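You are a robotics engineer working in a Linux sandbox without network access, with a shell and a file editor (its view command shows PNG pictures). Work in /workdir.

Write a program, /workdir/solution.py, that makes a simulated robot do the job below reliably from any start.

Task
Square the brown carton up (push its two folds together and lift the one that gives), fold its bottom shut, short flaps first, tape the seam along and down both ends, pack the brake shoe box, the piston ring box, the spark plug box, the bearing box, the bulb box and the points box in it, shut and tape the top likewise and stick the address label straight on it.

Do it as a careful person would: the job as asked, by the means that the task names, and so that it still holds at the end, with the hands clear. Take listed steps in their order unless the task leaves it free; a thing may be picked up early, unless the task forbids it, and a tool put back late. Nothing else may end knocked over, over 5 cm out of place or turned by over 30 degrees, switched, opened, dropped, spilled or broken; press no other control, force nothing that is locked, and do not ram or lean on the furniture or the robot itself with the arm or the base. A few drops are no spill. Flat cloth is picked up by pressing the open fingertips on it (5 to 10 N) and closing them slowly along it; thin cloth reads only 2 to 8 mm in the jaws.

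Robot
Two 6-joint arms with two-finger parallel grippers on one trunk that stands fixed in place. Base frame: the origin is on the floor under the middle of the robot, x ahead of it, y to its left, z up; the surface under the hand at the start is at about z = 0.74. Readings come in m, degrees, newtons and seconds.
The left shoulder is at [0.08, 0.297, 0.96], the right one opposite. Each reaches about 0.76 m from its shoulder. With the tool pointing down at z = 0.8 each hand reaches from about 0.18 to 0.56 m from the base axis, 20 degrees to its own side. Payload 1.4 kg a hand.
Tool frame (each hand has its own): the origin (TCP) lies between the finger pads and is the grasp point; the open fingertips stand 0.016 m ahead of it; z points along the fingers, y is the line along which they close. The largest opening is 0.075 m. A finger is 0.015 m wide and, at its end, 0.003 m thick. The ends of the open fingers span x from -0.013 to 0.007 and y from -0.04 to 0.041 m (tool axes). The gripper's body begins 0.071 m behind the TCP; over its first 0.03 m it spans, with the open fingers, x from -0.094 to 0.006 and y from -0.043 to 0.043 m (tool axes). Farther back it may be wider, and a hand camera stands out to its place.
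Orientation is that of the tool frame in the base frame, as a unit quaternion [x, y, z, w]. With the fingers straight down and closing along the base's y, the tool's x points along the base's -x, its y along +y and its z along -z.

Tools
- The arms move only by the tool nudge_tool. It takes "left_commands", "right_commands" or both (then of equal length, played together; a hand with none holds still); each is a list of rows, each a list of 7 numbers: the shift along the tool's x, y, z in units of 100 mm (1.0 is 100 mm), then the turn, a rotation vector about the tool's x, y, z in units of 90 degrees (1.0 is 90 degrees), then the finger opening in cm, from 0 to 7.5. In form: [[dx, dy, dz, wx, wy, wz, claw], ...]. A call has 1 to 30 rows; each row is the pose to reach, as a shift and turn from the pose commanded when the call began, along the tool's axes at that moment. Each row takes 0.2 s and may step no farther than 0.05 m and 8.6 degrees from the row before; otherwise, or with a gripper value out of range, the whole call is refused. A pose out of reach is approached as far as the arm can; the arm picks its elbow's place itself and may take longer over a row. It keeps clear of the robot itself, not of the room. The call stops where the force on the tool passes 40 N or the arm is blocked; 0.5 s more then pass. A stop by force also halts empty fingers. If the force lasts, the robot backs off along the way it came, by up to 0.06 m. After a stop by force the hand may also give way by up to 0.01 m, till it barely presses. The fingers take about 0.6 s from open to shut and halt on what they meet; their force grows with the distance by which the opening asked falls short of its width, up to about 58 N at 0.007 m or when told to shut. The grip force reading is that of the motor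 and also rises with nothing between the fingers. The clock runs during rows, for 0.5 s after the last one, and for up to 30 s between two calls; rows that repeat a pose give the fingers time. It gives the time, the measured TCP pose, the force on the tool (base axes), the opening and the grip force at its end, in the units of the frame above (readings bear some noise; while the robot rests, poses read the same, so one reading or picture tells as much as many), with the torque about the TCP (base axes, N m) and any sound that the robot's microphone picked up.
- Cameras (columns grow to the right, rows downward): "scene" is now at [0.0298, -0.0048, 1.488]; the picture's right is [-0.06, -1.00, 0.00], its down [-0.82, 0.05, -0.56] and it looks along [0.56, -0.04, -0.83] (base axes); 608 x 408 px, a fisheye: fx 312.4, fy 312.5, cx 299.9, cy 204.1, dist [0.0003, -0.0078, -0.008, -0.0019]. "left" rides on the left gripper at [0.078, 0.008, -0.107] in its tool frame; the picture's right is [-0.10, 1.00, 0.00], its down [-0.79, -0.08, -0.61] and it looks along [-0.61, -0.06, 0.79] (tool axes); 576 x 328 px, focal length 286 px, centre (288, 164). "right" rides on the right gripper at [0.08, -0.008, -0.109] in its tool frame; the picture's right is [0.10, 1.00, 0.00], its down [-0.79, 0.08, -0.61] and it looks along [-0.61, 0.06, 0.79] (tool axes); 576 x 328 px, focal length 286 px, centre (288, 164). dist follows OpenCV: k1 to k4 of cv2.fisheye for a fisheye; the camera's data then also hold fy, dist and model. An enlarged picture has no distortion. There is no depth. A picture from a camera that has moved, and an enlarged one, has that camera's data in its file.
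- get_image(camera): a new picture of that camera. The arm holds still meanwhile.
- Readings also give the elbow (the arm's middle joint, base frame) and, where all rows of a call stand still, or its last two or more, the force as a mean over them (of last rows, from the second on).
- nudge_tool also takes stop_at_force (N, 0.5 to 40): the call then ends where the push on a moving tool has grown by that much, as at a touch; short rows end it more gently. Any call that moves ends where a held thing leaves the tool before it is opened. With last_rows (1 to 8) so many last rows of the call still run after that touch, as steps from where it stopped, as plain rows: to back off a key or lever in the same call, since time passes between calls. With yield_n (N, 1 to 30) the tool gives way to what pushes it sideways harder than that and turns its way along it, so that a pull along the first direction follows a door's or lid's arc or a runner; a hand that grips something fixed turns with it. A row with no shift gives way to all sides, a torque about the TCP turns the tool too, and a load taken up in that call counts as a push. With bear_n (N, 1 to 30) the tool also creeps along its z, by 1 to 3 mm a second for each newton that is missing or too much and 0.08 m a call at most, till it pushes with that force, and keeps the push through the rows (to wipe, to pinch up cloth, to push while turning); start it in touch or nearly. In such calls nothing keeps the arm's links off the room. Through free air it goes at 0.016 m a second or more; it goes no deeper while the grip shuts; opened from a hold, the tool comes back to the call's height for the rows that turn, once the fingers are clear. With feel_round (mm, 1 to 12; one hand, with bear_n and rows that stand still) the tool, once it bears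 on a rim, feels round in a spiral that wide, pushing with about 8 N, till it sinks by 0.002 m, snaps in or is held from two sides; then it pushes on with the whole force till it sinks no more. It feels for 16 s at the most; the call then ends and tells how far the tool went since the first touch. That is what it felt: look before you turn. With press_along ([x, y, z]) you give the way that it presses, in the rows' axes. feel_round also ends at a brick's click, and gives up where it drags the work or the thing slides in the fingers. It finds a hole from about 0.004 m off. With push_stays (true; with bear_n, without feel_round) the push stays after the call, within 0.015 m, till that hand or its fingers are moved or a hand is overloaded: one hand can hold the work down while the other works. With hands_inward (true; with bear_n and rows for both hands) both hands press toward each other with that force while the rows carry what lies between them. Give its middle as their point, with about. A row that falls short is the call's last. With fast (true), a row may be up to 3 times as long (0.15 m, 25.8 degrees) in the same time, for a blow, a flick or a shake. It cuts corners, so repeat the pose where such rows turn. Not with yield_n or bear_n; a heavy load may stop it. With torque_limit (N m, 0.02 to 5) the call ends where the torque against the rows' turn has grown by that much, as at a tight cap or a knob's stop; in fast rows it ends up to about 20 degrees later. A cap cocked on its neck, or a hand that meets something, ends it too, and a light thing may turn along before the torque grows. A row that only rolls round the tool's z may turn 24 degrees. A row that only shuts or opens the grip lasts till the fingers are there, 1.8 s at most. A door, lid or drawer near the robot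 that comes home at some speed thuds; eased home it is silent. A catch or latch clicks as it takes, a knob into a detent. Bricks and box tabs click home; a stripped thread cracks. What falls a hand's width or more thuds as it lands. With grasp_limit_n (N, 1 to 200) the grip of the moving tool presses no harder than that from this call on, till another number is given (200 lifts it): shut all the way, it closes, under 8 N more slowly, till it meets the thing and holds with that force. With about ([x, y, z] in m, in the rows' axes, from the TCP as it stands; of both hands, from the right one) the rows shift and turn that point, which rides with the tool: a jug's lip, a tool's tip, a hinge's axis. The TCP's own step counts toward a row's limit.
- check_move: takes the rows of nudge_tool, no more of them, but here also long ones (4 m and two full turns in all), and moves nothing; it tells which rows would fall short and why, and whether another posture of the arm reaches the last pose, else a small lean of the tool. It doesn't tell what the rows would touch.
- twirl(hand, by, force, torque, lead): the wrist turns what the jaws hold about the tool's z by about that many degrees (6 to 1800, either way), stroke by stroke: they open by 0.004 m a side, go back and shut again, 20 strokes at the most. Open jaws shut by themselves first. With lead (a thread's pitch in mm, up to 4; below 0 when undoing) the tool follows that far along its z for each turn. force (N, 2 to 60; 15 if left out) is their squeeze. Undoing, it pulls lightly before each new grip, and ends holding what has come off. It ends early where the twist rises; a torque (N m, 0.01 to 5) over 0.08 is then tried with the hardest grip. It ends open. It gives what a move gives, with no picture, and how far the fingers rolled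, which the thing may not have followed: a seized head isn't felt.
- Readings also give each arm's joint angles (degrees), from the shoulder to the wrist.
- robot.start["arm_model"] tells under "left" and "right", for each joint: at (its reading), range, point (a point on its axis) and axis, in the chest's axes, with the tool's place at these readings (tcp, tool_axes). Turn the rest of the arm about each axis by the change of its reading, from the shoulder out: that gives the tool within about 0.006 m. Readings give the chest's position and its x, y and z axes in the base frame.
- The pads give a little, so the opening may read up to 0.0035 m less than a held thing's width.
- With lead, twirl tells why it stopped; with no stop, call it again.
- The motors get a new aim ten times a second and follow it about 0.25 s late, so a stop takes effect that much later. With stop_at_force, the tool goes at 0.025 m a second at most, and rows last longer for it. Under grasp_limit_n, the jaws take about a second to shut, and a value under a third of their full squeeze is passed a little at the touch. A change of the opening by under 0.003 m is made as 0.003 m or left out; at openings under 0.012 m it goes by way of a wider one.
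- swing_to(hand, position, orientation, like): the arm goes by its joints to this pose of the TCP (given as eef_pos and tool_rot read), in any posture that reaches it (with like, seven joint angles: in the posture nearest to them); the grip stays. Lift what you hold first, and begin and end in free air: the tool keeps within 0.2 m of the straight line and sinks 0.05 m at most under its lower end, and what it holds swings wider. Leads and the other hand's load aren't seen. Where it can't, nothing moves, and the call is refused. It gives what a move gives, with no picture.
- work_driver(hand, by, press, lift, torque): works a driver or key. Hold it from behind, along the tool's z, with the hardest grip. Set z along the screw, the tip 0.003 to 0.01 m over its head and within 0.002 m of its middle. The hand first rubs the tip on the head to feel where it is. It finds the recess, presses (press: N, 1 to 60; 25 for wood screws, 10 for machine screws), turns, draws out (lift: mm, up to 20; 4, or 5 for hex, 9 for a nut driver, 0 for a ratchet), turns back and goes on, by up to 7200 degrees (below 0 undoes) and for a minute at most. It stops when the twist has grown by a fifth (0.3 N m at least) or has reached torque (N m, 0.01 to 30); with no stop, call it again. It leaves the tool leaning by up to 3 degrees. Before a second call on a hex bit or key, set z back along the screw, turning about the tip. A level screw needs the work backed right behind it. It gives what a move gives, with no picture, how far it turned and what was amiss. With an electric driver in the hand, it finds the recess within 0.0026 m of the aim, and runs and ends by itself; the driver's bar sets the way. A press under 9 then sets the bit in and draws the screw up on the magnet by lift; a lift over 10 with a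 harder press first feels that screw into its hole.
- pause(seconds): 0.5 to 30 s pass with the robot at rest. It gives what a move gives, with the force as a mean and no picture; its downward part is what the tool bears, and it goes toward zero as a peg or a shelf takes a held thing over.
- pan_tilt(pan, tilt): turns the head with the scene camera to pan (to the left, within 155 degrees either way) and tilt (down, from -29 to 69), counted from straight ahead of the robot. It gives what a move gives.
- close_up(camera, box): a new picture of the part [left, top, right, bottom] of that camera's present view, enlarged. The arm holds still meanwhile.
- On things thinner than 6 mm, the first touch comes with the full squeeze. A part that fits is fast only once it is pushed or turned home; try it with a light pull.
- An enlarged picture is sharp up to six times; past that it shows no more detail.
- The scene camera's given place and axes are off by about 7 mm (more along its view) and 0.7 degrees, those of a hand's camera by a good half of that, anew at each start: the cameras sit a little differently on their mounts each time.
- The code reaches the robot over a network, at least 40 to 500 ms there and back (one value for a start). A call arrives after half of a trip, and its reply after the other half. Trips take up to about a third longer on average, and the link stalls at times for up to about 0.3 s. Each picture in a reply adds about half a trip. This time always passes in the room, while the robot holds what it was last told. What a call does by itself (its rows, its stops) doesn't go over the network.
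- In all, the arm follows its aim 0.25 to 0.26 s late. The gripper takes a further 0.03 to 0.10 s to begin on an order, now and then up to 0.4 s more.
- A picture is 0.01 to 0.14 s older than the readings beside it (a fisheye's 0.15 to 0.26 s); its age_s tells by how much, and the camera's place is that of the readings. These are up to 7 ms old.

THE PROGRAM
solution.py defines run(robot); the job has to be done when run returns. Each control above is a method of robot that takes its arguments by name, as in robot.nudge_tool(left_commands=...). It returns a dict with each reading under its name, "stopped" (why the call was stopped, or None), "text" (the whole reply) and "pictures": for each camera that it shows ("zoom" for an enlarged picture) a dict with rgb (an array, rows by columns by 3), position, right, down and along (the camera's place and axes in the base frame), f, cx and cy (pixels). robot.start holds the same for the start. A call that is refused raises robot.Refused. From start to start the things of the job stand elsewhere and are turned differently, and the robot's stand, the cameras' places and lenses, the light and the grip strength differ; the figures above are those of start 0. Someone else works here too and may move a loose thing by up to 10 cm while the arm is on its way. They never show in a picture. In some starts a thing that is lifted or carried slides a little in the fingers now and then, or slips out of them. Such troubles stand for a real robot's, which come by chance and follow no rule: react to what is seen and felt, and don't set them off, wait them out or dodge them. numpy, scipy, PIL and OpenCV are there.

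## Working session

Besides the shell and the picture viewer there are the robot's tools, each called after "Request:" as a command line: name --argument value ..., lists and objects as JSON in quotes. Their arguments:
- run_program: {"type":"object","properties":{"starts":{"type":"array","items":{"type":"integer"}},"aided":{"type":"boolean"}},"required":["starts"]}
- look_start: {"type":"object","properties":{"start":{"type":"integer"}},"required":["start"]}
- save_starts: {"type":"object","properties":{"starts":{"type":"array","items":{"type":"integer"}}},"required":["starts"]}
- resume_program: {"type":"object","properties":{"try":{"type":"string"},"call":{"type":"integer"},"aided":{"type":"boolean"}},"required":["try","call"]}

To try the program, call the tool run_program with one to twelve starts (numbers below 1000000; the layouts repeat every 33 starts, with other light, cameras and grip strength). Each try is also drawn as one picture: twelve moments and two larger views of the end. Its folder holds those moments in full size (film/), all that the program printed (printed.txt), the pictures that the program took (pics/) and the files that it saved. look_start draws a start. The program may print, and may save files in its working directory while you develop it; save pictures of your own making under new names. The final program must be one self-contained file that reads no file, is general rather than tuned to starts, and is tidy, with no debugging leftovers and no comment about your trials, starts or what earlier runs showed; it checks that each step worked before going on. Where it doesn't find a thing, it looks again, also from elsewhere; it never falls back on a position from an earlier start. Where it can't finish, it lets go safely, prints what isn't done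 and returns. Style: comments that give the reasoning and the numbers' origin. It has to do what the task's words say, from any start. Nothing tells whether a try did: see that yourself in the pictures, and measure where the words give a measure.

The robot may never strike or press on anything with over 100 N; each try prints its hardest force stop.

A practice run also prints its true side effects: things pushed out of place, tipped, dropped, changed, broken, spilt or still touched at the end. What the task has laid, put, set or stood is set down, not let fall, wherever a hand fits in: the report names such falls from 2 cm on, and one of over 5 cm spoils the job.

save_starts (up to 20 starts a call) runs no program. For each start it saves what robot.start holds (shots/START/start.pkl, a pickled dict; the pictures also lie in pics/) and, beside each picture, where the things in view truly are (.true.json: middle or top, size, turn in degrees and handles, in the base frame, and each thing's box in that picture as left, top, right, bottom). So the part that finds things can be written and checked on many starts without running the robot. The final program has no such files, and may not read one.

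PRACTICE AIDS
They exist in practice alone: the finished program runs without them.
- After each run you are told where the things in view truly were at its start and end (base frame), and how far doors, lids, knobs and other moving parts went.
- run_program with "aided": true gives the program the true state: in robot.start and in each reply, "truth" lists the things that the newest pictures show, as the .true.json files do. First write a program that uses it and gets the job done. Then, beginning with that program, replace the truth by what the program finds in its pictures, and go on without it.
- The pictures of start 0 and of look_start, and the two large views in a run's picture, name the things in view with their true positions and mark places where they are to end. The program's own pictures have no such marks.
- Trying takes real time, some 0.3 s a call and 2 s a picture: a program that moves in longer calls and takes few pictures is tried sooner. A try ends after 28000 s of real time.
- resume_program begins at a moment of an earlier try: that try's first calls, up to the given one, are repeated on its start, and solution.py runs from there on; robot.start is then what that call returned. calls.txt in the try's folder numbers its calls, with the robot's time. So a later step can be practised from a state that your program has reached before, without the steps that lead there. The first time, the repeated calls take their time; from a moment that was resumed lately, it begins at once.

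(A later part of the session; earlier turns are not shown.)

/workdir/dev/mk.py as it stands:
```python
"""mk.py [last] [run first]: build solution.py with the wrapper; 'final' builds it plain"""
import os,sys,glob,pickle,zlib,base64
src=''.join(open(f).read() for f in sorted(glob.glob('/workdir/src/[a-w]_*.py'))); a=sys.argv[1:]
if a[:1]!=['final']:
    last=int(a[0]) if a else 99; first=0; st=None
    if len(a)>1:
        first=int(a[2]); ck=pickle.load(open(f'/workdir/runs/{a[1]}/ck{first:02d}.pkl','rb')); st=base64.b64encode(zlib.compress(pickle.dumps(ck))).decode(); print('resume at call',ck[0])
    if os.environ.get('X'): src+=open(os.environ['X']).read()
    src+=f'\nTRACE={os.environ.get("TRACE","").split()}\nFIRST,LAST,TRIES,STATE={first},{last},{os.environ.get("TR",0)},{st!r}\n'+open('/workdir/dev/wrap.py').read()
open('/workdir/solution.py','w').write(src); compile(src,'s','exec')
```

```bash
cd /workdir; cat src/i_tape.py src/j_label.py
```

```text
# ------------------------------------------------------------------------------------------- tape

GUN_TILTS, TAPING_TILT = np.arange(0, 41, 5), 15  # of the fingers on the handle


def gun_grasps(gun, reverse, tilts):
    """Fingertip points and tool axes on the handle, from above.

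    The gun lies pointing away from the robot, and can only be taken with the hand's body towards
    the roller. To tape, the wrist needs the reverse grasp; so the gun is parked crosswise, where
    both are in reach, and taken anew. With the body over the roll, the hand has to keep back.
    """
    axes = rot(Y, -np.asarray(tilts, float)) @ DOWN @ rot(Z, 180 * reverse)
    along = [-0.046 if reverse else np.interp(tilt, (0, 25), (-0.066, -0.048)) for tilt in tilts]
    return gun.origin + grid(along, [-0.016], [-0.021]).T @ gun.axes.T, gun.axes @ axes


def gun_ease(bench, gun, reverse, things):
    tilts = [TAPING_TILT] if reverse else GUN_TILTS
    return bench.ease_from_above(bench.right, *gun_grasps(gun, reverse, tilts), things, 0.06)


def parking_room(bench, gun, things):
    """How far a lying gun keeps from the things, the turning carton and the table's edge."""
    spheres = gun.points()
    return min(min(thing.gap(spheres).min() for thing in things),
               (norm(spheres[:, :2] - bench.spot[:2]) - spheres[:, 3]).min() - 0.14,
               gun.centre[0] - bench.eyes.edge - 0.04)


def parking_place(bench):
    """A place for the gun, out of the carton's way, where both grasps are in reach."""
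    things = bench.things(bench.items[GUN], bench.carton)
    here, options = gun_ease(bench, bench.items[GUN], False, things), []
    for x, y, yaw in grid(np.arange(bench.eyes.edge + 0.02, bench.eyes.edge + 0.22, 0.015),
                          np.arange(-0.4, -0.12, 0.015), range(-110, -39, 5)).T:
        gun = Gun(vec(x, y, Gun.HEIGHT), rot(Z, yaw))
        if (room := parking_room(bench, gun, things)) > 0:
            ease = min(np.minimum(here, gun_ease(bench, gun, False, things)).max(),
                       gun_ease(bench, gun, True, things)[0])
            options.append((min(ease, 1.3) + min(room / 0.03, 1.3) + min(ease, room / 0.02, 1), gun))
    if not options:
        raise Trouble("there is no room to park the tape gun")
    return max(options, key=lambda option: option[0])[1]


def take_gun(bench, reverse, tilt):
    arm, gun = bench.right, bench.items[GUN]
    (tip,), (axes,) = gun_grasps(gun, reverse, [tilt])
    bench.descend(arm, GUN, Goal(tip, axes, 0.06))
    gripped = (gun.at(Gun.GRIP) - arm.tip) @ axes * (1, 0, 1)  # the jaws centre the handle
    held = Gun(gripped - axes.T @ gun.axes @ Gun.GRIP, axes.T @ gun.axes)
    bench.lift(arm, Load(GUN, held, gun, Gun.HANDLE, Gun.WEIGHT, held.at(Gun.ROLLER)), 200)


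def move_gun(bench, place):
    """Carry the gun to a place, with the hand's body over the roll."""
    gun = bench.items[GUN]
    ease = np.minimum(*(gun_ease(bench, at, False, bench.things(gun)) for at in (gun, place)))
    take_gun(bench, False, GUN_TILTS[np.argmax(np.minimum(ease, 1) - 0.005 * abs(GUN_TILTS - 20))])
    bench.gun_home = bench.gun_home or gun
    bench.put_down(bench.right, place)
    bench.rest()
    if shifted(place, bench.see(GUN), 0.025, 12, 360):
        raise Trouble("the tape gun is not where it was put")


def lay_tape(bench):
    """Run the tape up the far end wall, along the seam and down the near one, and cut it."""
    rig, left, right = bench.rig, bench.left, bench.right
    carton = bench.see_carton()
    across, ahead = carton.axes[:, 0], carton.axes[:, 1]
    reach = Gun.ROLLER_RADIUS + CARD / 2  # from the fold lines to the roller's axle

    def gun_goal(along, above, lean):
        """The gun stands on its roller, with the handle leaning forwards."""
        axes = carton.axes @ rot(X, -lean) @ np.column_stack([-Z, -Y, -X])
        return right.holding(Gun(carton.at(0, along, above) - axes @ Gun.ROLLER, axes))

    def roll(along, above, lean, forward=0, down=0, step=0.006, hold=0):
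        """Move the roller, pushing so; gives where along and how far above the top it has got."""
        free = [across] + [ahead] * (not forward) + [Z] * (not down)
        right.trim = sum(direction * (direction @ right.trim) for direction in free)
        goal = replace(gun_goal(along, above, lean), push=forward * ahead - down * Z)
        rig.move({right: goal}, step=step, turn=3, hold=hold)
        right.correct(free, gain=0.5)
        return ((right.contact() - carton.at(0, 0, 0)) @ carton.axes)[1:]

    def straddle(along, above, jaws, force=0):
        return Goal(carton.at(0, along, 0.003 + above), carton.axes @ tilted(-90, 42, 0), jaws,
                    -force * Z)

    def steady(out, above, force=0):
        axes = rot(Z, carton.yaw - SEAM_YAW) @ tilted(-85, 49, -118)
        return Goal(carton.at(0.052 + out, 0.03, 0.003 + above), axes, 0, -force * Z)

    bench.go({right: gun_goal(-LONG - 0.07, -0.03, 0)})
    rig.settle(right)
    bench.check_hold(right)
    # In this posture the wrist is some degrees off its reading, which is 2 cm at the roller.
    gripped = right.load
    held = bench.eyes.seek("the tape gun", bench.eyes.held_gun, right, gripped.thing)
    right.load = replace(gripped, thing=held, contact=held.at(Gun.ROLLER))
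    # The open left hand straddles the seam and presses both long flaps shut.
    bench.approach({left: straddle(0.06, 0.08, WIDE)})
    rig.move({left: [straddle(0.06, 0.05, WIDE), straddle(0.06, 0, WIDE, 10)]}, step=0.008, hold=2)
    rig.move({left: straddle(0.06, 0, 0.035, 13)}, hold=5)
    carton = bench.carton = replace(carton, flaps=np.full(4, 90.0))

    rig.heard.clear()
    roll(-LONG - 0.035, -0.05, 0, step=0.015, hold=1)
    roll(-LONG - reach - 0.004, -0.05, 0)
    wall = roll(-LONG - reach, -0.05, 0, forward=5, hold=3)[0]
    along, above = roll(wall, -0.015, 0, forward=4)
    for height in np.arange(-0.011, 0.035, 0.004):  # up in small steps until the wall gives out
        if along < wall + 0.005:
            along, above = roll(wall, height, 0, forward=3)
    for _ in range(3):  # pressed down before its axle is over the top, it would catch
        if along < wall + reach:
            above += 0.002
            along = roll(max(along, wall + reach), above, 0, forward=1.5)[0]
    along = roll(along, above, 0, forward=1, down=2.5)[0]
    for along in (max(along, wall + 0.025), -0.07, -0.035, 0):
        top = roll(along, above, np.interp(along, (-0.1, 0), (0, 5)), down=4)[1]
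    # The tape now holds the flaps; the left hand moves aside and holds the carton instead.
    rig.move({left: [straddle(0.06, 0, 0.035), straddle(0.11, 0.04, 0.035)]}, step=0.012)
    rig.move({left: straddle(0.11, 0.04, 0).moved(0.08 * across)})
    bench.go({left: steady(0.02, 0.04)})
    rig.move({left: [steady(0, 0), steady(0, 0, 16)]}, step=0.008)
    # The handle leans ever farther forwards, so that the roller can reach down the near wall.
    for along in np.arange(0.015, 0.091, 0.015):
        top = above = roll(along, top, 5 + 450 * along, down=4.5)[1]
    # The tape parts if the roller skips more than 2 cm, so it feels its way over the corner.
    for aim in np.arange(0.096, 0.15, 0.005):
        if above > top - 0.01:
            along, above = roll(aim, top, 48, down=3)
    for _ in range(3):  # until its axle is below the edge; or else it would roll up again
        if above > top - 0.018:
            above = roll(along, top - 0.022, 48, hold=1)[1]
    wall = roll(along, min(above, top - 0.022), 48, forward=-4.5, hold=1)[0]
    for depth in (0.036, 0.048, 0.06):  # any deeper, and the gun's frame lifts the roller off
        roll(wall, top - depth, 48, forward=-5, step=0.004)
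    whole = "snap" not in rig.heard
    # Drawn away from the wall by 0.1, the tape is cut.
    for away in np.arange(0.004, 0.13, 0.02):
        roll(wall + away, -0.06 + 0.3 * away, 48 - 300 * away)
    rig.move({left: [steady(0, 0.005), steady(0.06, 0.05)]}, step=0.012)
    roll(LONG + 0.1, 0.06, 10, step=0.02)
    right.load = gripped
    bench.rest(left)
    # The tape rips off the roll audibly, about once in 0.025; the whole strip is 0.33 long.
    if not whole or rig.heard.count("rip") < 9:
        raise Trouble("the tape has not been laid in one piece")


def tape(bench):
    slide(bench, replace(bench.carton, centre=bench.spot, yaw=SEAM_YAW))
    gun = bench.see(GUN)
    if not bench.gun_home or gun_ease(bench, gun, True, bench.things(gun))[0] < 0.3:
        move_gun(bench, parking_place(bench))
    take_gun(bench, True, TAPING_TILT)
    lay_tape(bench)
    bench.put_down(bench.right, bench.right.load.source)
    bench.rest()
    if bench.see_carton().flaps[::2].min() < 70:
        raise Trouble("the tape does not hold the flaps")
    bench.carton = replace(bench.carton, flaps=np.full(4, 90.0), taped=True)


def return_gun(bench):
    if shifted(bench.gun_home, bench.see(GUN), 0.025, 12, 360):
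        move_gun(bench, bench.gun_home)


# ------------------------------------------------------------------------------------------ label

LABEL_INSET = 0.04  # from the label's middle to the fingertips, on its free end


def label_axes(yaw, swing):
    """Jaws above and below a level label, the fingers dipping by 30 degrees and swung aside."""
    return rot(Z, yaw) @ rot(Y, 30) @ rot(Z, swing) @ frame(X, Z)


def take_label(bench):
    """Pinch the end that overhangs the feeder and draw the label off. Gives the hand's swing."""
    rig, arm, eyes = bench.rig, bench.right, bench.eyes
    label = bench.label = eyes.seek("the label", eyes.label, bench.label.centre, LABEL_HEIGHT)
    inwards = label.axes[:, 0]
    tip = label.centre - LABEL_INSET * inwards
    things = bench.things(bench.feeder)
    swings = np.arange(-45, 11, 5.0)
    axes = label_axes(yaw_of(label), swings)
    ease = np.min([bench.ease(arm, tip + by, axes, things, 0.03) for by in
                   (0, -0.05 * inwards, 0.12 * Z - 0.1 * inwards)], 0)
    best = np.argmax(np.minimum(ease, 2) - 0.02 * abs(swings))
    grasp = Goal(tip, axes[best], 0.022)
    bench.go({arm: grasp.moved(0.06 * Z - 0.05 * inwards, jaws=0.03)})
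    rig.move({arm: grasp.moved(-0.045 * inwards, jaws=0.03)}, step=0.015)
    rig.settle(arm)
    rig.move({arm: grasp}, step=0.008, hold=1)
    arm.correct()
    rig.move({arm: grasp}, hold=1)
    rig.grip(arm, 0, 20)
    rig.move({arm: arm.aim.moved(0.12 * Z - 0.1 * inwards)}, step=0.008)
    hanging = Block(0.035 * Z, np.eye(3), vec(0.04, 0.025, 0.055))
    arm.load = Load(LABEL, hanging)
    return swings[best]


def stick_label(bench):
    """Lay the label on the top, its long side along the seam, and press it on."""
    rig, left, right = bench.rig, bench.left, bench.right
    slide(bench, replace(bench.carton, centre=bench.spot, yaw=LABEL_YAW))
    swing = take_label(bench)
    bench.rest(right)
    carton = bench.see_carton()

    def place(ahead, above):
        return carton.at(-0.028, -ahead, above)

    def lay(ahead, above, jaws=0):
        return Goal(place(ahead, above), label_axes(carton.yaw - 90, swing), jaws)

    def press(ahead, above, force=0):
        return Goal(place(ahead, above), tilted(-45, 45, -60), 0, -force * Z)

    bench.approach({right: lay(-0.025, 0.095)})
    # The free end droops and touches first; the hand comes down along the arc of the paper.
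    rig.move({right: [lay(-0.025, 0.07), lay(-0.035, 0.05), lay(-0.045, 0.025), lay(-0.05, 0.01)]},
             step=0.008, hold=1)
    right.load = None
    bench.go({left: press(0.035, 0.05)})
    rig.move({left: [press(0.035, 0.003), press(0.035, 0.003, 5)]}, step=0.01, hold=2)
    rig.grip(right, 0.01)
    rig.move({right: lay(-0.085, 0.014, 0.01)}, step=0.005)
    rig.move({right: lay(-0.15, 0.05, 0.01)}, step=0.012)
    bench.rest(right)
    # Wiping would drag the label along, so it is pressed on spot by spot.
    rig.move({left: [press(0.035, 0.003), press(0.035, 0.02)]}, step=0.01)
    for ahead in (0, -0.04):
        rig.move({left: [press(ahead, 0.02), press(ahead, 0.003), press(ahead, 0.003, 6)]},
                 step=0.01, hold=2)
        rig.move({left: [press(ahead, 0.003), press(ahead, 0.02)]}, step=0.01)
    rig.move({left: left.aim.moved(0.04 * Z)})
    bench.rest()
    label = bench.eyes.seek("the label", bench.eyes.label, place(0, 0), carton.top + CARD)
    if abs(wrap(yaw_of(label) - bench.see_carton().yaw, 90)) > 8:
        print("The label is not straight.")
```

```bash
cd /workdir/dev; python mk.py
```

```text
(no output)
```

Request:
run_program --starts '[1,3,7]' --aided true

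```text
start 1: the program ran to its end; ended at 1983 s after 888 calls; force stops 0; side effects: none; picture: runs/082_start1/film.png
truly, at the start (base frame, m): brown carton middle [0.464, -0.031, 0.742], turned -92.0 degrees; brake shoe box middle [0.685, 0.282, 0.758], turned 123.0 degrees; brown carton inside top [0.419, -0.029, 0.818], turned -92.0 degrees; piston ring box middle [0.565, 0.124, 0.749], turned -173.0 degrees; spark plug box middle [0.354, 0.273, 0.753], turned -62.0 degrees; bearing box middle [0.577, 0.386, 0.751], turned -117.0 degrees; bulb box middle [0.522, 0.275, 0.759], turned 149.0 degrees; points box middle [0.453, 0.138, 0.752], turned -100.0 degrees; address label middle [0.588, -0.539, 0.815], turned -99.0 degrees; brown carton left bottom flap middle [0.38, 0.007, 0.748], turned to 0.0 degrees (shut 90.0, open 0.0); brown carton back bottom flap middle [0.37, -0.177, 0.751], turned to 0.0 degrees (shut 90.0, open 0.0); brown carton front bottom flap middle [0.375, -0.028, 0.742], turned to 0.0 degrees (shut 90.0, open 0.0); brown carton left wall middle [0.465, 0.004, 0.748], turned to 2.0 degrees (shut 90.0, open 0.0); brown carton back wall middle [0.459, -0.18, 0.751], turned to 178.0 degrees (shut 90.0, open 0.0); brown carton left top flap middle [0.55, 0.002, 0.748], turned to 0.0 degrees (shut 90.0, open 0.0); brown carton front top flap middle [0.552, -0.034, 0.742], turned to 0.0 degrees (shut 90.0, open 0.0)
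truly, at the end (base frame, m): brown carton middle [0.391, 0.101, 0.792], turned 15.0 degrees; brake shoe box middle [0.443, 0.027, 0.764], turned -75.0 degrees; brown carton inside top [0.411, 0.027, 0.748], turned 15.0 degrees; piston ring box middle [0.421, -0.005, 0.814], turned -75.0 degrees; spark plug box middle [0.494, 0.03, 0.76], turned 94.0 degrees; bearing box middle [0.42, -0.002, 0.794], turned -75.0 degrees; bulb box middle [0.395, -0.001, 0.765], turned -76.0 degrees; points box middle [0.346, -0.022, 0.759], turned -68.0 degrees; address label middle [0.409, 0.004, 0.845], turned -75.0 degrees; red tape gun middle [0.359, -0.253, 0.769], turned -42.0 degrees; steel plate middle [0.443, 0.54, 0.753], turned -80.0 degrees; plate rest middle [0.518, 0.54, 0.746], turned -90.0 degrees; brown carton back top flap middle [0.422, -0.011, 0.843], turned to 90.3 degrees (shut 90.0, open 0.0); steel plate middle [0.593, 0.54, 0.753], turned -60.0 degrees; brown carton back wall middle [0.432, -0.048, 0.792], turned to 90.2 degrees (shut 90.0, open 0.0)
truly, parts that move: brown carton left bottom flap turns from 90 (shut) to 0 (open) degrees: 0 at the start, 0 to 158.5 on the way, 89.7 at the end; brown carton back bottom flap turns from 90 (shut) to 0 (open) degrees: 0 at the start, -1.2 to 90.3 on the way, 90 at the end; brown carton front bottom flap turns from 90 (shut) to 0 (open) degrees: 0 at the start, 0 to 90.3 on the way, 90 at the end; brown carton left wall turns from 90 (shut) to 0 (open) degrees: 2 at the start, 2 to 135 on the way, 89.8 at the end; brown carton back wall turns from 90 (shut) to 0 (open) degrees: 178 at the start, 45 to 178 on the way, 90.2 at the end; brown carton left top flap turns from 90 (shut) to 0 (open) degrees: 0 at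 the start, 0 to 152.4 on the way, 90.4 at the end; brown carton front top flap turns from 90 (shut) to 0 (open) degrees: 0 at the start, -1.4 to 90.3 on the way, 90.3 at the end; brown carton back top flap turns from 90 (shut) to 0 (open) degrees: 0 at the start, -1.2 to 90.3 on the way, 90.3 at the end
the carton is not square; trying again
stopped in row 3 (left hand): the held thing left the tool; the commanded pose is now the measured one; trying again
the bearing box has slipped out of the hand; trying again
the carton is not to be seen; trying again
the label is not to be seen; trying again
the carton is not to be seen; trying again
Stopped: the carton is not to be seen. Not done: sticking on the label, putting the tape gun back
calls 888 t 1981.8 real 2729

start 3: the program ran to its end; ended at 515 s after 244 calls; force stops 0; side effects: none; picture: runs/082_start3/film.png
truly, at the start (base frame, m): brown carton middle [0.374, -0.062, 0.742], turned -84.0 degrees; brake shoe box middle [0.549, 0.357, 0.758], turned 19.0 degrees; brown carton inside top [0.33, -0.066, 0.818], turned -84.0 degrees; piston ring box middle [0.587, -0.079, 0.749], turned -34.0 degrees; spark plug box middle [0.572, 0.099, 0.753], turned 75.0 degrees; bearing box middle [0.323, 0.129, 0.751], turned -61.0 degrees; bulb box middle [0.381, 0.272, 0.759], turned 143.0 degrees; points box middle [0.636, 0.175, 0.752], turned -84.0 degrees; brown carton front bottom flap middle [0.286, -0.07, 0.742], turned to 0.0 degrees (shut 90.0, open 0.0); brown carton left bottom flap middle [0.286, -0.035, 0.748], turned to 0.0 degrees (shut 90.0, open 0.0); brown carton left wall middle [0.371, -0.027, 0.748], turned to 2.0 degrees (shut 90.0, open 0.0); brown carton back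 bottom flap middle [0.301, -0.22, 0.751], turned to 0.0 degrees (shut 90.0, open 0.0); brown carton back wall middle [0.389, -0.211, 0.751], turned to 178.0 degrees (shut 90.0, open 0.0); brown carton front top flap middle [0.463, -0.053, 0.742], turned to 0.0 degrees (shut 90.0, open 0.0); brown carton left top flap middle [0.455, -0.018, 0.748], turned to 0.0 degrees (shut 90.0, open 0.0); brown carton back top flap middle [0.478, -0.202, 0.751], turned to 0.0 degrees (shut 90.0, open 0.0)
truly, at the end (base frame, m): brown carton middle [0.421, 0.103, 0.742], turned -90.0 degrees; brake shoe box middle [0.555, 0.381, 0.758], turned 3.0 degrees; brown carton inside top [0.377, 0.103, 0.818], turned -90.0 degrees; piston ring box middle [0.508, 0.435, 0.749], turned 89.0 degrees; spark plug box middle [0.312, 0.335, 0.753], turned 46.0 degrees; bearing box middle [0.422, 0.372, 0.751], turned -78.0 degrees; bulb box middle [0.371, 0.292, 0.759], turned 158.0 degrees; points box middle [0.387, 0.435, 0.752], turned 14.0 degrees; address label middle [0.489, -0.538, 0.815], turned -86.0 degrees; red tape gun middle [0.456, -0.387, 0.769], turned 6.0 degrees; brown carton back top flap middle [0.509, -0.005, 0.85], turned to 0.0 degrees (shut 90.0, open 0.0); brown carton back wall middle [0.421, -0.004, 0.85], turned to 135.7 degrees (shut 90.0, open 0.0); brown carton right top flap middle [0.505, -0.062, 0.795], turned to -0.0 degrees (shut 90.0, open 0.0); steel plate middle [0.393, 0.54, 0.753], turned -80.0 degrees; plate rest middle [0.468, 0.54, 0.746], turned -90.0 degrees; brown carton right wall middle [0.42, -0.062, 0.795], turned to 44.3 degrees (shut 90.0, open 0.0)
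truly, parts that move: brown carton front bottom flap turns from 90 (shut) to 0 (open) degrees: 0 at the start, 0 to 0 on the way, 0 at the end; brown carton left bottom flap turns from 90 (shut) to 0 (open) degrees: 0 at the start, 0 to 0 on the way, 0 at the end; brown carton left wall turns from 90 (shut) to 0 (open) degrees: 2 at the start, 2 to 119.7 on the way, 44.3 at the end; brown carton back bottom flap turns from 90 (shut) to 0 (open) degrees: 0 at the start, 0 to 0 on the way, 0 at the end; brown carton back wall turns from 90 (shut) to 0 (open) degrees: 178 at the start, 60.3 to 178 on the way, 135.7 at the end; brown carton front top flap turns from 90 (shut) to 0 (open) degrees: 0 at the start, 0 to 0 on the way, 0 at the end; brown carton left top flap turns from 90 (shut) to 0 (open) degrees: 0 at the start, 0 to 0 on the way, 0 at the end; brown carton back top flap turns from 90 (shut) to 0 (open) degrees: 0 at the start, 0 to 0 on the way, 0 at the end
the carton is not square; trying again
the carton is not square; trying again
the carton is not square; trying again
Stopped: the carton is not square. Not done: squaring the carton, standing it on its top, folding the short bottom flaps, folding the long bottom flaps, taping the bottom, laying the carton down, standing it upright, packing the boxes, folding the short top flaps, folding the long top flaps, taping the top, sticking on the label, putting the tape gun back
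calls 244 t 514.3 real 662

start 7: the program ran to its end; ended at 422 s after 213 calls; force stops 0; side effects: none; picture: runs/082_start7/film.png
truly, at the start (base frame, m): brown carton middle [0.491, -0.001, 0.742], turned -92.0 degrees; brake shoe box middle [0.67, 0.36, 0.758], turned 144.0 degrees; brown carton inside top [0.446, 0.0, 0.818], turned -92.0 degrees; piston ring box middle [0.434, 0.284, 0.749], turned 30.0 degrees; spark plug box middle [0.415, 0.168, 0.753], turned -40.0 degrees; bearing box middle [0.543, 0.404, 0.751], turned 94.0 degrees; bulb box middle [0.456, 0.39, 0.759], turned -78.0 degrees; points box middle [0.672, 0.201, 0.752], turned -51.0 degrees; address label middle [0.652, -0.493, 0.815], turned -95.0 degrees; brown carton front bottom flap middle [0.402, 0.002, 0.742], turned to 0.0 degrees (shut 90.0, open 0.0); brown carton left bottom flap middle [0.407, 0.037, 0.748], turned to 0.0 degrees (shut 90.0, open 0.0); brown carton back bottom flap middle [0.398, -0.148, 0.751], turned to 0.0 degrees (shut 90.0, open 0.0); steel plate middle [0.493, 0.59, 0.753], turned -80.0 degrees; brown carton left wall middle [0.492, 0.034, 0.748], turned to 2.0 degrees (shut 90.0, open 0.0); brown carton back wall middle [0.487, -0.151, 0.751], turned to 178.0 degrees (shut 90.0, open 0.0); clutch hub middle [0.498, 0.735, 0.754], turned -78.0 degrees
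truly, at the end (base frame, m): brown carton middle [0.475, 0.026, 0.742], turned -92.0 degrees; brake shoe box middle [0.67, 0.36, 0.758], turned 144.0 degrees; brown carton inside top [0.43, 0.028, 0.818], turned -92.0 degrees; piston ring box middle [0.396, 0.36, 0.749], turned 15.0 degrees; spark plug box middle [0.416, 0.466, 0.753], turned 29.0 degrees; bearing box middle [0.543, 0.404, 0.751], turned 94.0 degrees; bulb box middle [0.456, 0.39, 0.759], turned -78.0 degrees; points box middle [0.384, 0.538, 0.752], turned 29.0 degrees; address label middle [0.652, -0.493, 0.815], turned -95.0 degrees; red tape gun middle [0.586, -0.334, 0.769], turned 10.0 degrees; brown carton back wall middle [0.47, -0.118, 0.787], turned to 164.0 degrees (shut 90.0, open 0.0); brown carton back top flap middle [0.558, -0.121, 0.787], turned to 0.0 degrees (shut 90.0, open 0.0); brown carton back bottom flap middle [0.381, -0.114, 0.787], turned to 0.0 degrees (shut 90.0, open 0.0); brown carton right bottom flap middle [0.383, -0.153, 0.762], turned to -0.2 degrees (shut 90.0, open 0.0); steel plate middle [0.493, 0.59, 0.753], turned -80.0 degrees; plate rest middle [0.568, 0.59, 0.746], turned -90.0 degrees
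truly, parts that move: brown carton front bottom flap turns from 90 (shut) to 0 (open) degrees: 0 at the start, 0 to 0.3 on the way, 0.3 at the end; brown carton left bottom flap turns from 90 (shut) to 0 (open) degrees: 0 at the start, 0 to 0 on the way, -0 at the end; brown carton back bottom flap turns from 90 (shut) to 0 (open) degrees: 0 at the start, 0 to 0 on the way, 0 at the end; brown carton left wall turns from 90 (shut) to 0 (open) degrees: 2 at the start, 2 to 34.2 on the way, 16 at the end; brown carton back wall turns from 90 (shut) to 0 (open) degrees: 178 at the start, 145.8 to 178 on the way, 164 at the end; brown carton back top flap turns from 90 (shut) to 0 (open) degrees: 0 at the start, 0 to 0 on the way, 0 at the end; brown carton left top flap turns from 90 (shut) to 0 (open) degrees: 0 at the start, 0 to 0 on the way, -0 at the end; brown carton front top flap turns from 90 (shut) to 0 (open) degrees: 0 at the start, 0 to 0 on the way, 0 at the end
the carton is not square; trying again
the carton is not square; trying again
the carton is not square; trying again
Stopped: the carton is not square. Not done: squaring the carton, standing it on its top, folding the short bottom flaps, folding the long bottom flaps, taping the bottom, laying the carton down, standing it upright, packing the boxes, folding the short top flaps, folding the long top flaps, taping the top, sticking on the label, putting the tape gun back
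calls 213 t 421.2 real 562
```

```bash
cd /workdir; cat src/h_carton.py
```

```text
# ----------------------------------------------------------------------------------------- carton

def between(start, end, t):
    """A carton part of the way to the place of another."""
    return replace(start, centre=lerp(start.centre, end.centre, t),
                   yaw=start.yaw + t * (end.yaw - start.yaw))


def both(bench, goal, stages):
    """Paths for both arms, from goal(side, *stage) for each stage; side is 1 for the left."""
    return {arm: [goal(arm.side, *stage) for stage in stages] for arm in bench.arms}


def drag_flat(bench, target):
    """Slide the flat carton under the fingertips of both hands."""
    start = bench.carton

    def goal(side, t, above, force=0):
        tube = between(start, target, t)
        return Goal(tube.at(0, 0.115 * side - 0.075, TABLE + 0.009 + above),
                    tube.axes @ rot(Y, -12) @ rot(X, -20 * side) @ DOWN, 0, -force * Z)

    bench.approach({arm: goal(arm.side, 0, 0.05) for arm in bench.arms})
    bench.rig.move(both(bench, goal, [(0, 0), (0, 0, 3.5), (0.5, 0, 3.5), (1, 0, 3.5)]), step=0.01)
    for arm in bench.arms:
        arm.correct([X, Y], gain=1)  # the hands lag under the table's friction
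    bench.rig.move(both(bench, goal, [(1, 0, 3.5)] * 3 + [(1, 0), (1, 0.06)]), step=0.015)
    bench.rest()
    bench.see_carton(between(start, target, 1), start)


def lift_fold(bench):
    """Push the two folds together and lift the right one until the carton is past square."""
    rig, tube, right = bench.rig, bench.carton, bench.right

    def pose(angle, radius, above=0.0, gap=0.0, force=0):
        """Both hands: the left one at its fold, the right one on the arc of the other."""
        foot = tube.at(0, LONG + gap, TABLE + np.interp(angle, (75, 100), (-0.003, 0.004)))
        tip = tube.at(0, -LONG - radius * cos(angle), TABLE + above + radius * sin(angle))
        push = force * unit(tip - foot)
        return (Goal(foot, tube.axes @ rot(X, -np.interp(angle, (45, 100), (42, 58))) @ DOWN, 0,
                     push * FLAT),
                Goal(tip, tube.axes @ rot(X, np.interp(angle, (15, 50), (22, 42))) @ DOWN, 0, -push))

    def move(stages, **options):
        rig.move(dict(zip(bench.arms, map(list, zip(*stages)))), **options)

    def span():
        return norm(bench.left.tip - right.tip)

    start = tube.rise * (tube.rise >= 10)
    outside = pose(start, FOLD + 0.012, gap=0.012)
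    bench.approach({arm: goal.moved(0.05 * Z) for arm, goal in zip(bench.arms, outside)})
    move([outside], step=0.012)
    if not start:
        # Flat, the carton is a straight strut that gives only to a push in line with its creases.
        # The right fold lies from 5 to 12 mm above the table, so the hand feels for the table.
        move([[goal.moved(-0.012 * Z) for goal in outside]], step=0.005, hold=2)
        for height in right.tip[2] - TABLE + vec(0.0075, 0.0095, 0.006):
            move([pose(0, FOLD + 0.01, height + up, 0.005) for up in (0.02, 0)], step=0.008, hold=1)
            rig.settle(right, within=0.0008)
            move([pose(0, FOLD - 0.01, height)], step=0.005, hold=1)
            right.correct([Z])
            move([pose(0, FOLD - 0.006, height, force=4)], hold=2)
            if span() < 2 * LONG + FOLD - 0.02:
                raise Trouble("a finger has slid over its fold")
            move([pose(0, FOLD - 0.004, height, force=13)], hold=2)
            flat = span()
            move([pose(a, FOLD - 0.004, height, force=f) for a, f in ((10, 13), (20, 11), (26, 9))],
                 step=0.006, hold=1)
            if span() < flat - 0.003:  # by 6 mm if it has opened, not at all if it has only tipped
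                break
            move([pose(0, FOLD, height, force=f) for f in (3, 0)], step=0.01)
        else:
            raise Trouble("the fold does not give")
        right.trim, start = np.zeros(3), 26
    # The right fingertip runs 10 mm inside the fold's arc, so that it can't slip off outwards.
    move([pose(a, 0.14, 0.002, force=np.interp(a, (30, 75), (4, 2.5)))
          for a in np.linspace(start + 4, 118, 9)], step=0.008)
    rig.pause(4)
    move([pose(a, 0.14, 0.002) for a in (105, 90, 75, 60)] + [pose(50, 0.19, 0.02, 0.04)], step=0.012)
    bench.carton = replace(tube, rise=70)
    bench.rest()
    bench.see_carton(bench.carton, tube)


def bend_over(bench):
    """Lean the carton over as far as its creases go, by a fingertip on its top. Held there for
    five seconds, they spring back by 45 degrees, which leaves it square."""
    rig, tube = bench.rig, bench.carton

    def goal(angle, down=0, above=0.0):
        tip = tube.at(0, 0.04 - LONG - FOLD * cos(angle), TABLE + 2 * CARD + FOLD * sin(angle) + above)
        aside = down * np.interp(angle, (70, 115), (0.5, 0))
        return Goal(tip, tube.axes @ rot(X, 25) @ DOWN, 0, tube.axes @ vec(0, aside, -down))

    bench.approach({bench.right: goal(tube.rise, above=0.04)})
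    rig.move({bench.right: [goal(tube.rise, above=-0.002)]
              + [goal(a, np.interp(a, (75, 100), (4, 7))) for a in np.linspace(tube.rise, 135, 7)]},
             step=0.008)
    rig.pause(5)
    rig.move({bench.right: [goal(a, down) for a, down in ((135, 3), (120, 3), (105, 2), (92, 0))]
              + [goal(92, above=0.04)]}, step=0.01)
    bench.carton = replace(tube, rise=90)
    bench.rest()
    bench.see_carton(bench.carton, tube)


def square(bench):
    bench.see_carton()
    for _ in range(3):
        if bench.carton.rise < 10 and shifted(bench.carton, squaring_place(bench), 0.015, 6):
            drag_flat(bench, squaring_place(bench))
    if bench.carton.rise < 62:
        lift_fold(bench)
    if 62 <= bench.carton.rise < 85:
        bend_over(bench)
    if bench.carton.rise < 85:
        raise Trouble("the carton is not square")


def pinches(bench, arm, start, end, wall, aside):
    """How easily, and with what tool axes, a hand can push on a wall all along the way."""
    towards, tilt, roll = grid(range(-60, 61, 15), range(35, 80, 10), range(-180, 180, 20))
    ease = np.full(len(tilt), np.inf)
    for t in (0, 0.5, 1):
        carton = between(start, end, t)
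        point, normal = on_wall(carton, wall, aside)
        # The hand turns by half as much as the carton.
        axes = tilted(bearing(-normal) + towards + (0.5 - t) * (end.yaw - start.yaw) / 2, tilt, roll)
        things = bench.things(bench.carton) + carton.blocks()
        alive = ease > 0
        ease[alive] = np.minimum(ease[alive], bench.ease(arm, point + 0.007 * normal, axes[alive],
                                                         things, 0))
        if t == 0:
            first = axes
    # Fingers that point at the wall hold by their tips; their backs are slippery.
    merit = np.minimum(ease, 1.2) + 0.7 * cos(towards) * sin(tilt) - 0.0005 * abs(roll)
    return ease[merit.argmax()], first[merit.argmax()]


def on_wall(carton, wall, aside=0.0):
    """Where fingertips touch a wall, so far anticlockwise of its middle, and its outer normal."""
    normal = carton.axes @ SIDES[wall]
    height = TABLE + SHORT if isinstance(carton, Tube) else carton.top - 0.035
    point = carton.centre + normal * ((LONG if wall % 2 else SHORT) + 0.005) + height * Z
    return point + aside * np.cross(Z, normal), normal


def slide(bench, target):
    """Slide and turn the carton to a place, pinched between the fingertips of both hands."""
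    rig = bench.rig
    for _ in range(8):
        start = bench.see_carton()
        if not shifted(start, target, 0.016, 5):
            return
        aim = replace(target, yaw=start.yaw + wrap(target.yaw - start.yaw, 180))
        strokes = int(abs(aim.yaw - start.yaw) / 40) + 1
        # Packed, it takes 0.25 N m to turn, more than the fingertips' friction gives. So they
        # then push off the walls' middles, as a couple.
        packed = 1 - len(bench.boxes()) / len(BOXES)
        aside = 0.05 * np.sign(aim.yaw - start.yaw) * (packed > 0.5 and abs(aim.yaw - start.yaw) > 5)
        force = 2 if aside else 5 + 3 * packed
        walls = (LEFT_SIDE, RIGHT_SIDE) if isinstance(start, Tube) else range(4)
        plans = []
        for share, wall in product(np.array([1, 0.6, 0.3]) / strokes, walls):
            if on_wall(start, wall)[1][1] > 0 and (not plans or max(p[0] for p in plans) < 0.9):
                end = between(start, aim, share)
                sides = {1: wall, -1: (wall + 2) % 4}
                found = {arm.side: pinches(bench, arm, start, end, sides[arm.side], aside)
                         for arm in bench.arms}
                plans.append((min(ease for ease, _ in found.values()), end, sides, found))
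        ease, end, sides, found = max(plans, key=lambda plan: plan[0])
        if ease < 0.3:
            raise Trouble("the carton stands where the hands can't take it")

        def goal(side, t, gap, force=0):
            point, normal = on_wall(between(start, end, t), sides[side], aside)
            return Goal(point + gap * normal, rot(Z, t * (end.yaw - start.yaw) / 2) @ found[side][1],
                        0, -force * normal)

        bench.approach({arm: goal(arm.side, 0, 0.025) for arm in bench.arms})
        rig.move(both(bench, goal, [(0, 0)] + [(t, 0, force) for t in np.linspace(0, 1, 5)]),
                 step=0.008, turn=2, hold=1)
        for arm in bench.arms:  # make up for the lag in the ways in which the carton gives
            normal = on_wall(end, sides[arm.side])[1]
            arm.correct([np.cross(Z, normal), Z] + [normal] * bool(aside), gain=0.6)
        rig.move(both(bench, goal, [(1, 0, force)] * 3 + [(1, 0), (1, 0.03)]), step=0.012)
        bench.carton = end
        bench.rest()
    raise Trouble("the carton does not go to its place")


def middle(carton):
    """The point halfway between the middles of the two short walls."""
    if isinstance(carton, Tube):
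        return carton.at(0, -SHORT * cos(carton.rise), TABLE + SHORT + CARD / 2)
    return carton.at(0, 0, -WALL / 2)


def tumble(bench, result):
    """Lift the carton between the fingertips of both hands, by its short walls, turn it a quarter
    turn away from the robot and set it down. A squeeze of over 4 N would fold an open one up."""
    rig, start = bench.rig, bench.see_carton()
    heights = vec(middle(start)[2], middle(result)[2]) - TABLE

    def goal(side, t, gap, force=0, lift=0.0):
        axes = rot(Z, lerp(start.yaw, result.yaw, t))
        height = TABLE + lift + heights @ vec(cos(90 * t), sin(90 * t))  # of its lowest edge: lift
        centre = lerp(middle(start), middle(result), t) * FLAT + height * Z
        # Held high and near, the hands stay above the boxes, and its weight helps the turn.
        tip = centre + axes @ rot(Y, 90 * t) @ vec(-0.025, side * (LONG + gap), -0.002 * side)
        hand = rot(Y, 50 * t - 45) @ rot(X, -48 * side) @ DOWN @ rot(Z, -20 * side)
        return Goal(tip, axes @ hand, 0, axes @ vec(0, -side * force, force / 8))

    bench.approach({arm: goal(arm.side, 0, 0.03) for arm in bench.arms})
    rig.move(both(bench, goal, [(0, 0.012)]), step=0.008)
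    rig.settle(*bench.arms, within=0.002)
    rig.move(both(bench, goal, [(0, 0.003), (0, 0.003, 4)]), step=0.008, hold=2)
    rig.move(both(bench, goal, [(t, 0.003, 4, 0.02) for t in np.linspace(0, 1, 10)]),
             step=0.008, turn=3.5, hold=1)
    for arm in bench.arms:
        arm.correct([X, Z])
    rig.move(both(bench, goal, [(1, 0.003, 4, -0.004)]), step=0.006, hold=2)
    rig.move(both(bench, goal, [(1, 0.003), (1, 0.045, 0, 0.01)]), step=0.012)
    bench.carton = result
    bench.rest()
    if type(bench.see_carton(result, start)) is not type(result):
        raise Trouble("the carton has not turned over")


def stand_on_top(bench):
    """From lying to standing on the edges of its top flaps."""
    if isinstance(bench.see_carton(), Tube):
        square(bench)
        tumble(bench, Carton(bench.spot, SHORT_FLAPS_YAW, inverted=True))


def lay_down(bench):
    carton = bench.see_carton()
    if isinstance(carton, Carton):
        slide(bench, replace(carton, centre=bench.spot + 0.02 * X, yaw=0))
        tumble(bench, Tube(bench.spot + 0.02 * X, 0, 90, taped=True))


def stand_upright(bench):
    if isinstance(bench.see_carton(), Tube):
        tumble(bench, packing_place(bench))


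# ------------------------------------------------------------------------------------------ flaps

# Each hand has to come at its flap from outside; these yaws of the carton leave both the reach.
SHORT_FLAPS_YAW, SEAM_YAW, LABEL_YAW = 10, 66, 105


def on_flap(carton, side, angle, radius, axes, force=0):
    """Shut fingers on the outer face of a flap, that far from its hinge, pressing on it."""
    hinge, flap = carton.flap(side, angle)
    return Goal(hinge + flap @ vec(CARD, 0, radius), axes, 0, -force * flap[:, 0])


def fold_short_flaps(bench):
    """Both at once, so that the pushes cancel. Held at 154 degrees, they spring back to level."""
    slide(bench, replace(bench.carton, centre=bench.spot, yaw=SHORT_FLAPS_YAW))
    rig, carton = bench.rig, bench.carton

    def goal(side, angle, force=0, away=0):
        # The fingers point straight at the flap: if they slid along it, the carton would fold up
        # between them. The hands come upright, and keep to the near side, to dip between the
        # long flaps.
        lean = np.interp(angle, (15, 60, 100, 150), (72, 36, 18, 2))
        tilt = np.interp(angle, (0, 100), (10, 8) if side > 0 else (20, 14))
        axes = carton.axes @ rot(Y, -tilt) @ rot(X, -side * lean) @ DOWN
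        pose = on_flap(carton, LEFT_SIDE if side > 0 else RIGHT_SIDE, angle, 0.058, axes, force)
        return pose.moved(carton.axes @ vec(-0.018, 0.06 * side * away, 0.04 * away))

    bench.approach({arm: goal(arm.side, -25) for arm in bench.arms})
    rig.move(both(bench, goal, [(-5,)] + [(a, 5) for a in np.linspace(5, 154, 10)]), step=0.012)
    rig.pause(4)
    rig.move(both(bench, goal, [(a,) for a in np.linspace(150, 45, 6)] + [(45, 0, 1)]))
    bench.carton = replace(carton, flaps=vec(0, 90, 0, 90))
    bench.rest()
    if bench.see_carton(bench.carton, carton).flaps[1::2].min() < 55:
        raise Trouble("a short flap has not stayed down")


def break_long_flaps(bench):
    """Start the stiff creases of the long flaps with open jaws: one finger bears on the wall at
    the hinge while the other levers the flap over. The two hands push against each other."""
    rig, carton = bench.rig, bench.carton

    def goal(side, angle, out, above, force=0):
        normal = carton.axes[:, 0] * side
        across = Z * cos(angle) - normal * sin(angle)  # from the lower finger to the upper one
        pointing = -Z * sin(angle) - normal * cos(angle)
        # The hands come in askew, and the left one upside down, to stay within their joints.
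        swing, roll = (34, -5) if side > 0 else (15, 1)
        across = rot(pointing, roll) @ across
        lower = carton.at(side * (SHORT + 0.003 + out), 0, above)
        return Goal(lower + 0.039 * across, frame(rot(across, swing) @ pointing, -side * across),
                    WIDE, -force * normal)

    bench.approach({arm: goal(arm.side, 38, 0.075, 0) for arm in bench.arms})
    for stage in ((38, 0.052, -0.004), (38, 0.04, -0.004, 4), (38, 0.02, -0.004, 7),
                  (38, 0, -0.004, 10), (52, 0, -0.015, 7), (62, 0, -0.015, 6)):
        rig.move(both(bench, goal, [stage]), step=0.008, turn=3)
        for arm in bench.arms:
            arm.correct([Z])
    rig.pause(2.5)
    rig.move(both(bench, goal, [(52, 0, -0.015), (40, 0.01, 0), (38, 0.075, 0.02)]), step=0.015, turn=4)
    bench.carton = replace(carton, flaps=vec(35, 90, 35, 90))


def press_long_flaps(bench):
    """Press both long flaps level for a while; they then rest about half shut."""
    rig, carton = bench.rig, bench.carton

    def goal(side, angle, force=0, away=0):
        first, last = ((-76, 52, -117), (-75, 49, -92)) if side > 0 else ((83, 44, 124), (86, 47, 86))
        axes = rot(Z, carton.yaw - SEAM_YAW) @ tilted(*lerp(first, last, angle / 90))
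        pose = on_flap(carton, FAR_SIDE if side > 0 else NEAR_SIDE, angle, 0.05, axes, force)
        return pose.moved(away * (side * carton.axes[:, 0] + 0.4 * Z))

    bench.approach({arm: goal(arm.side, 15, 0, 0.03) for arm in bench.arms})
    rig.move(both(bench, goal, [(a, np.interp(a, (20, 50, 90), (0, 4, 7)))
                                for a in np.linspace(20, 90, 7)]), step=0.012)
    rig.pause(3.5)
    rig.move(both(bench, goal, [(80,), (60,), (40,), (40, 0, 0.07)]))
    bench.carton = replace(carton, flaps=vec(45, 90, 45, 90))


def fold_long_flaps(bench):
    slide(bench, replace(bench.carton, centre=bench.spot, yaw=SEAM_YAW))
    if bench.carton.flaps[::2].min() < 22:
        break_long_flaps(bench)
        bench.rest()
        if bench.see_carton().flaps[::2].min() < 15:
            raise Trouble("a long flap has not given way")
    press_long_flaps(bench)
    bench.rest()
    # The open hand that is to hold them down spans flaps that are shut by 32 degrees or more.
    if bench.see_carton().flaps[::2].min() < 35:
        raise Trouble("a long flap has sprung back")
```

```bash
cd /workdir; grep -n "=====\|PRINT" runs/082_start3/log.txt | head -30; cat dev/l
```

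```text
1:  0    0.0 ===== 0 looking over the table real 0
47: 71  118.2 ===== 1 making room real 175
130:153  290.6 ===== 2 squaring the carton real 386
171:200  407.6 PRINT the carton is not square; trying again
173:203  411.4 ===== 2 squaring the carton real 549
182:213  441.0 PRINT the carton is not square; trying again
184:216  444.8 ===== 2 squaring the carton real 593
195:228  476.8 PRINT the carton is not square; trying again
197:231  480.6 ===== 2 squaring the carton real 630
209:244  514.3 PRINT Stopped: the carton is not square. Not done: squaring the carton, standing it on its top, folding the short bottom flaps, folding the long bottom flaps, taping the bottom, laying the carton down, standing it upright, packing the boxes, folding the short top flaps, folding the long top flaps, taping the top, sticking on the label, putting the tape gun back
#!/bin/bash
# l RUN [FROMCALL [TOCALL]]: compact log
d=$(ls -d /workdir/runs/$1*|head -1); awk -v a=${2:-0} -v b=${3:-99999} '$1>=a && $1<=b' $d/log.txt | sed 's/(the readings are from.*//; s/ rw=.*//; s/ [flrb]bf=[0-9]*//g; s/ o0\.[0-9]//g; s/  */ /g; s/\[ /[/g; s/ \]/]/g' | if [ -z "$T" ]; then sed 's/| T.*//'; else cat; fi | cut -c1-${W:-170}
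```

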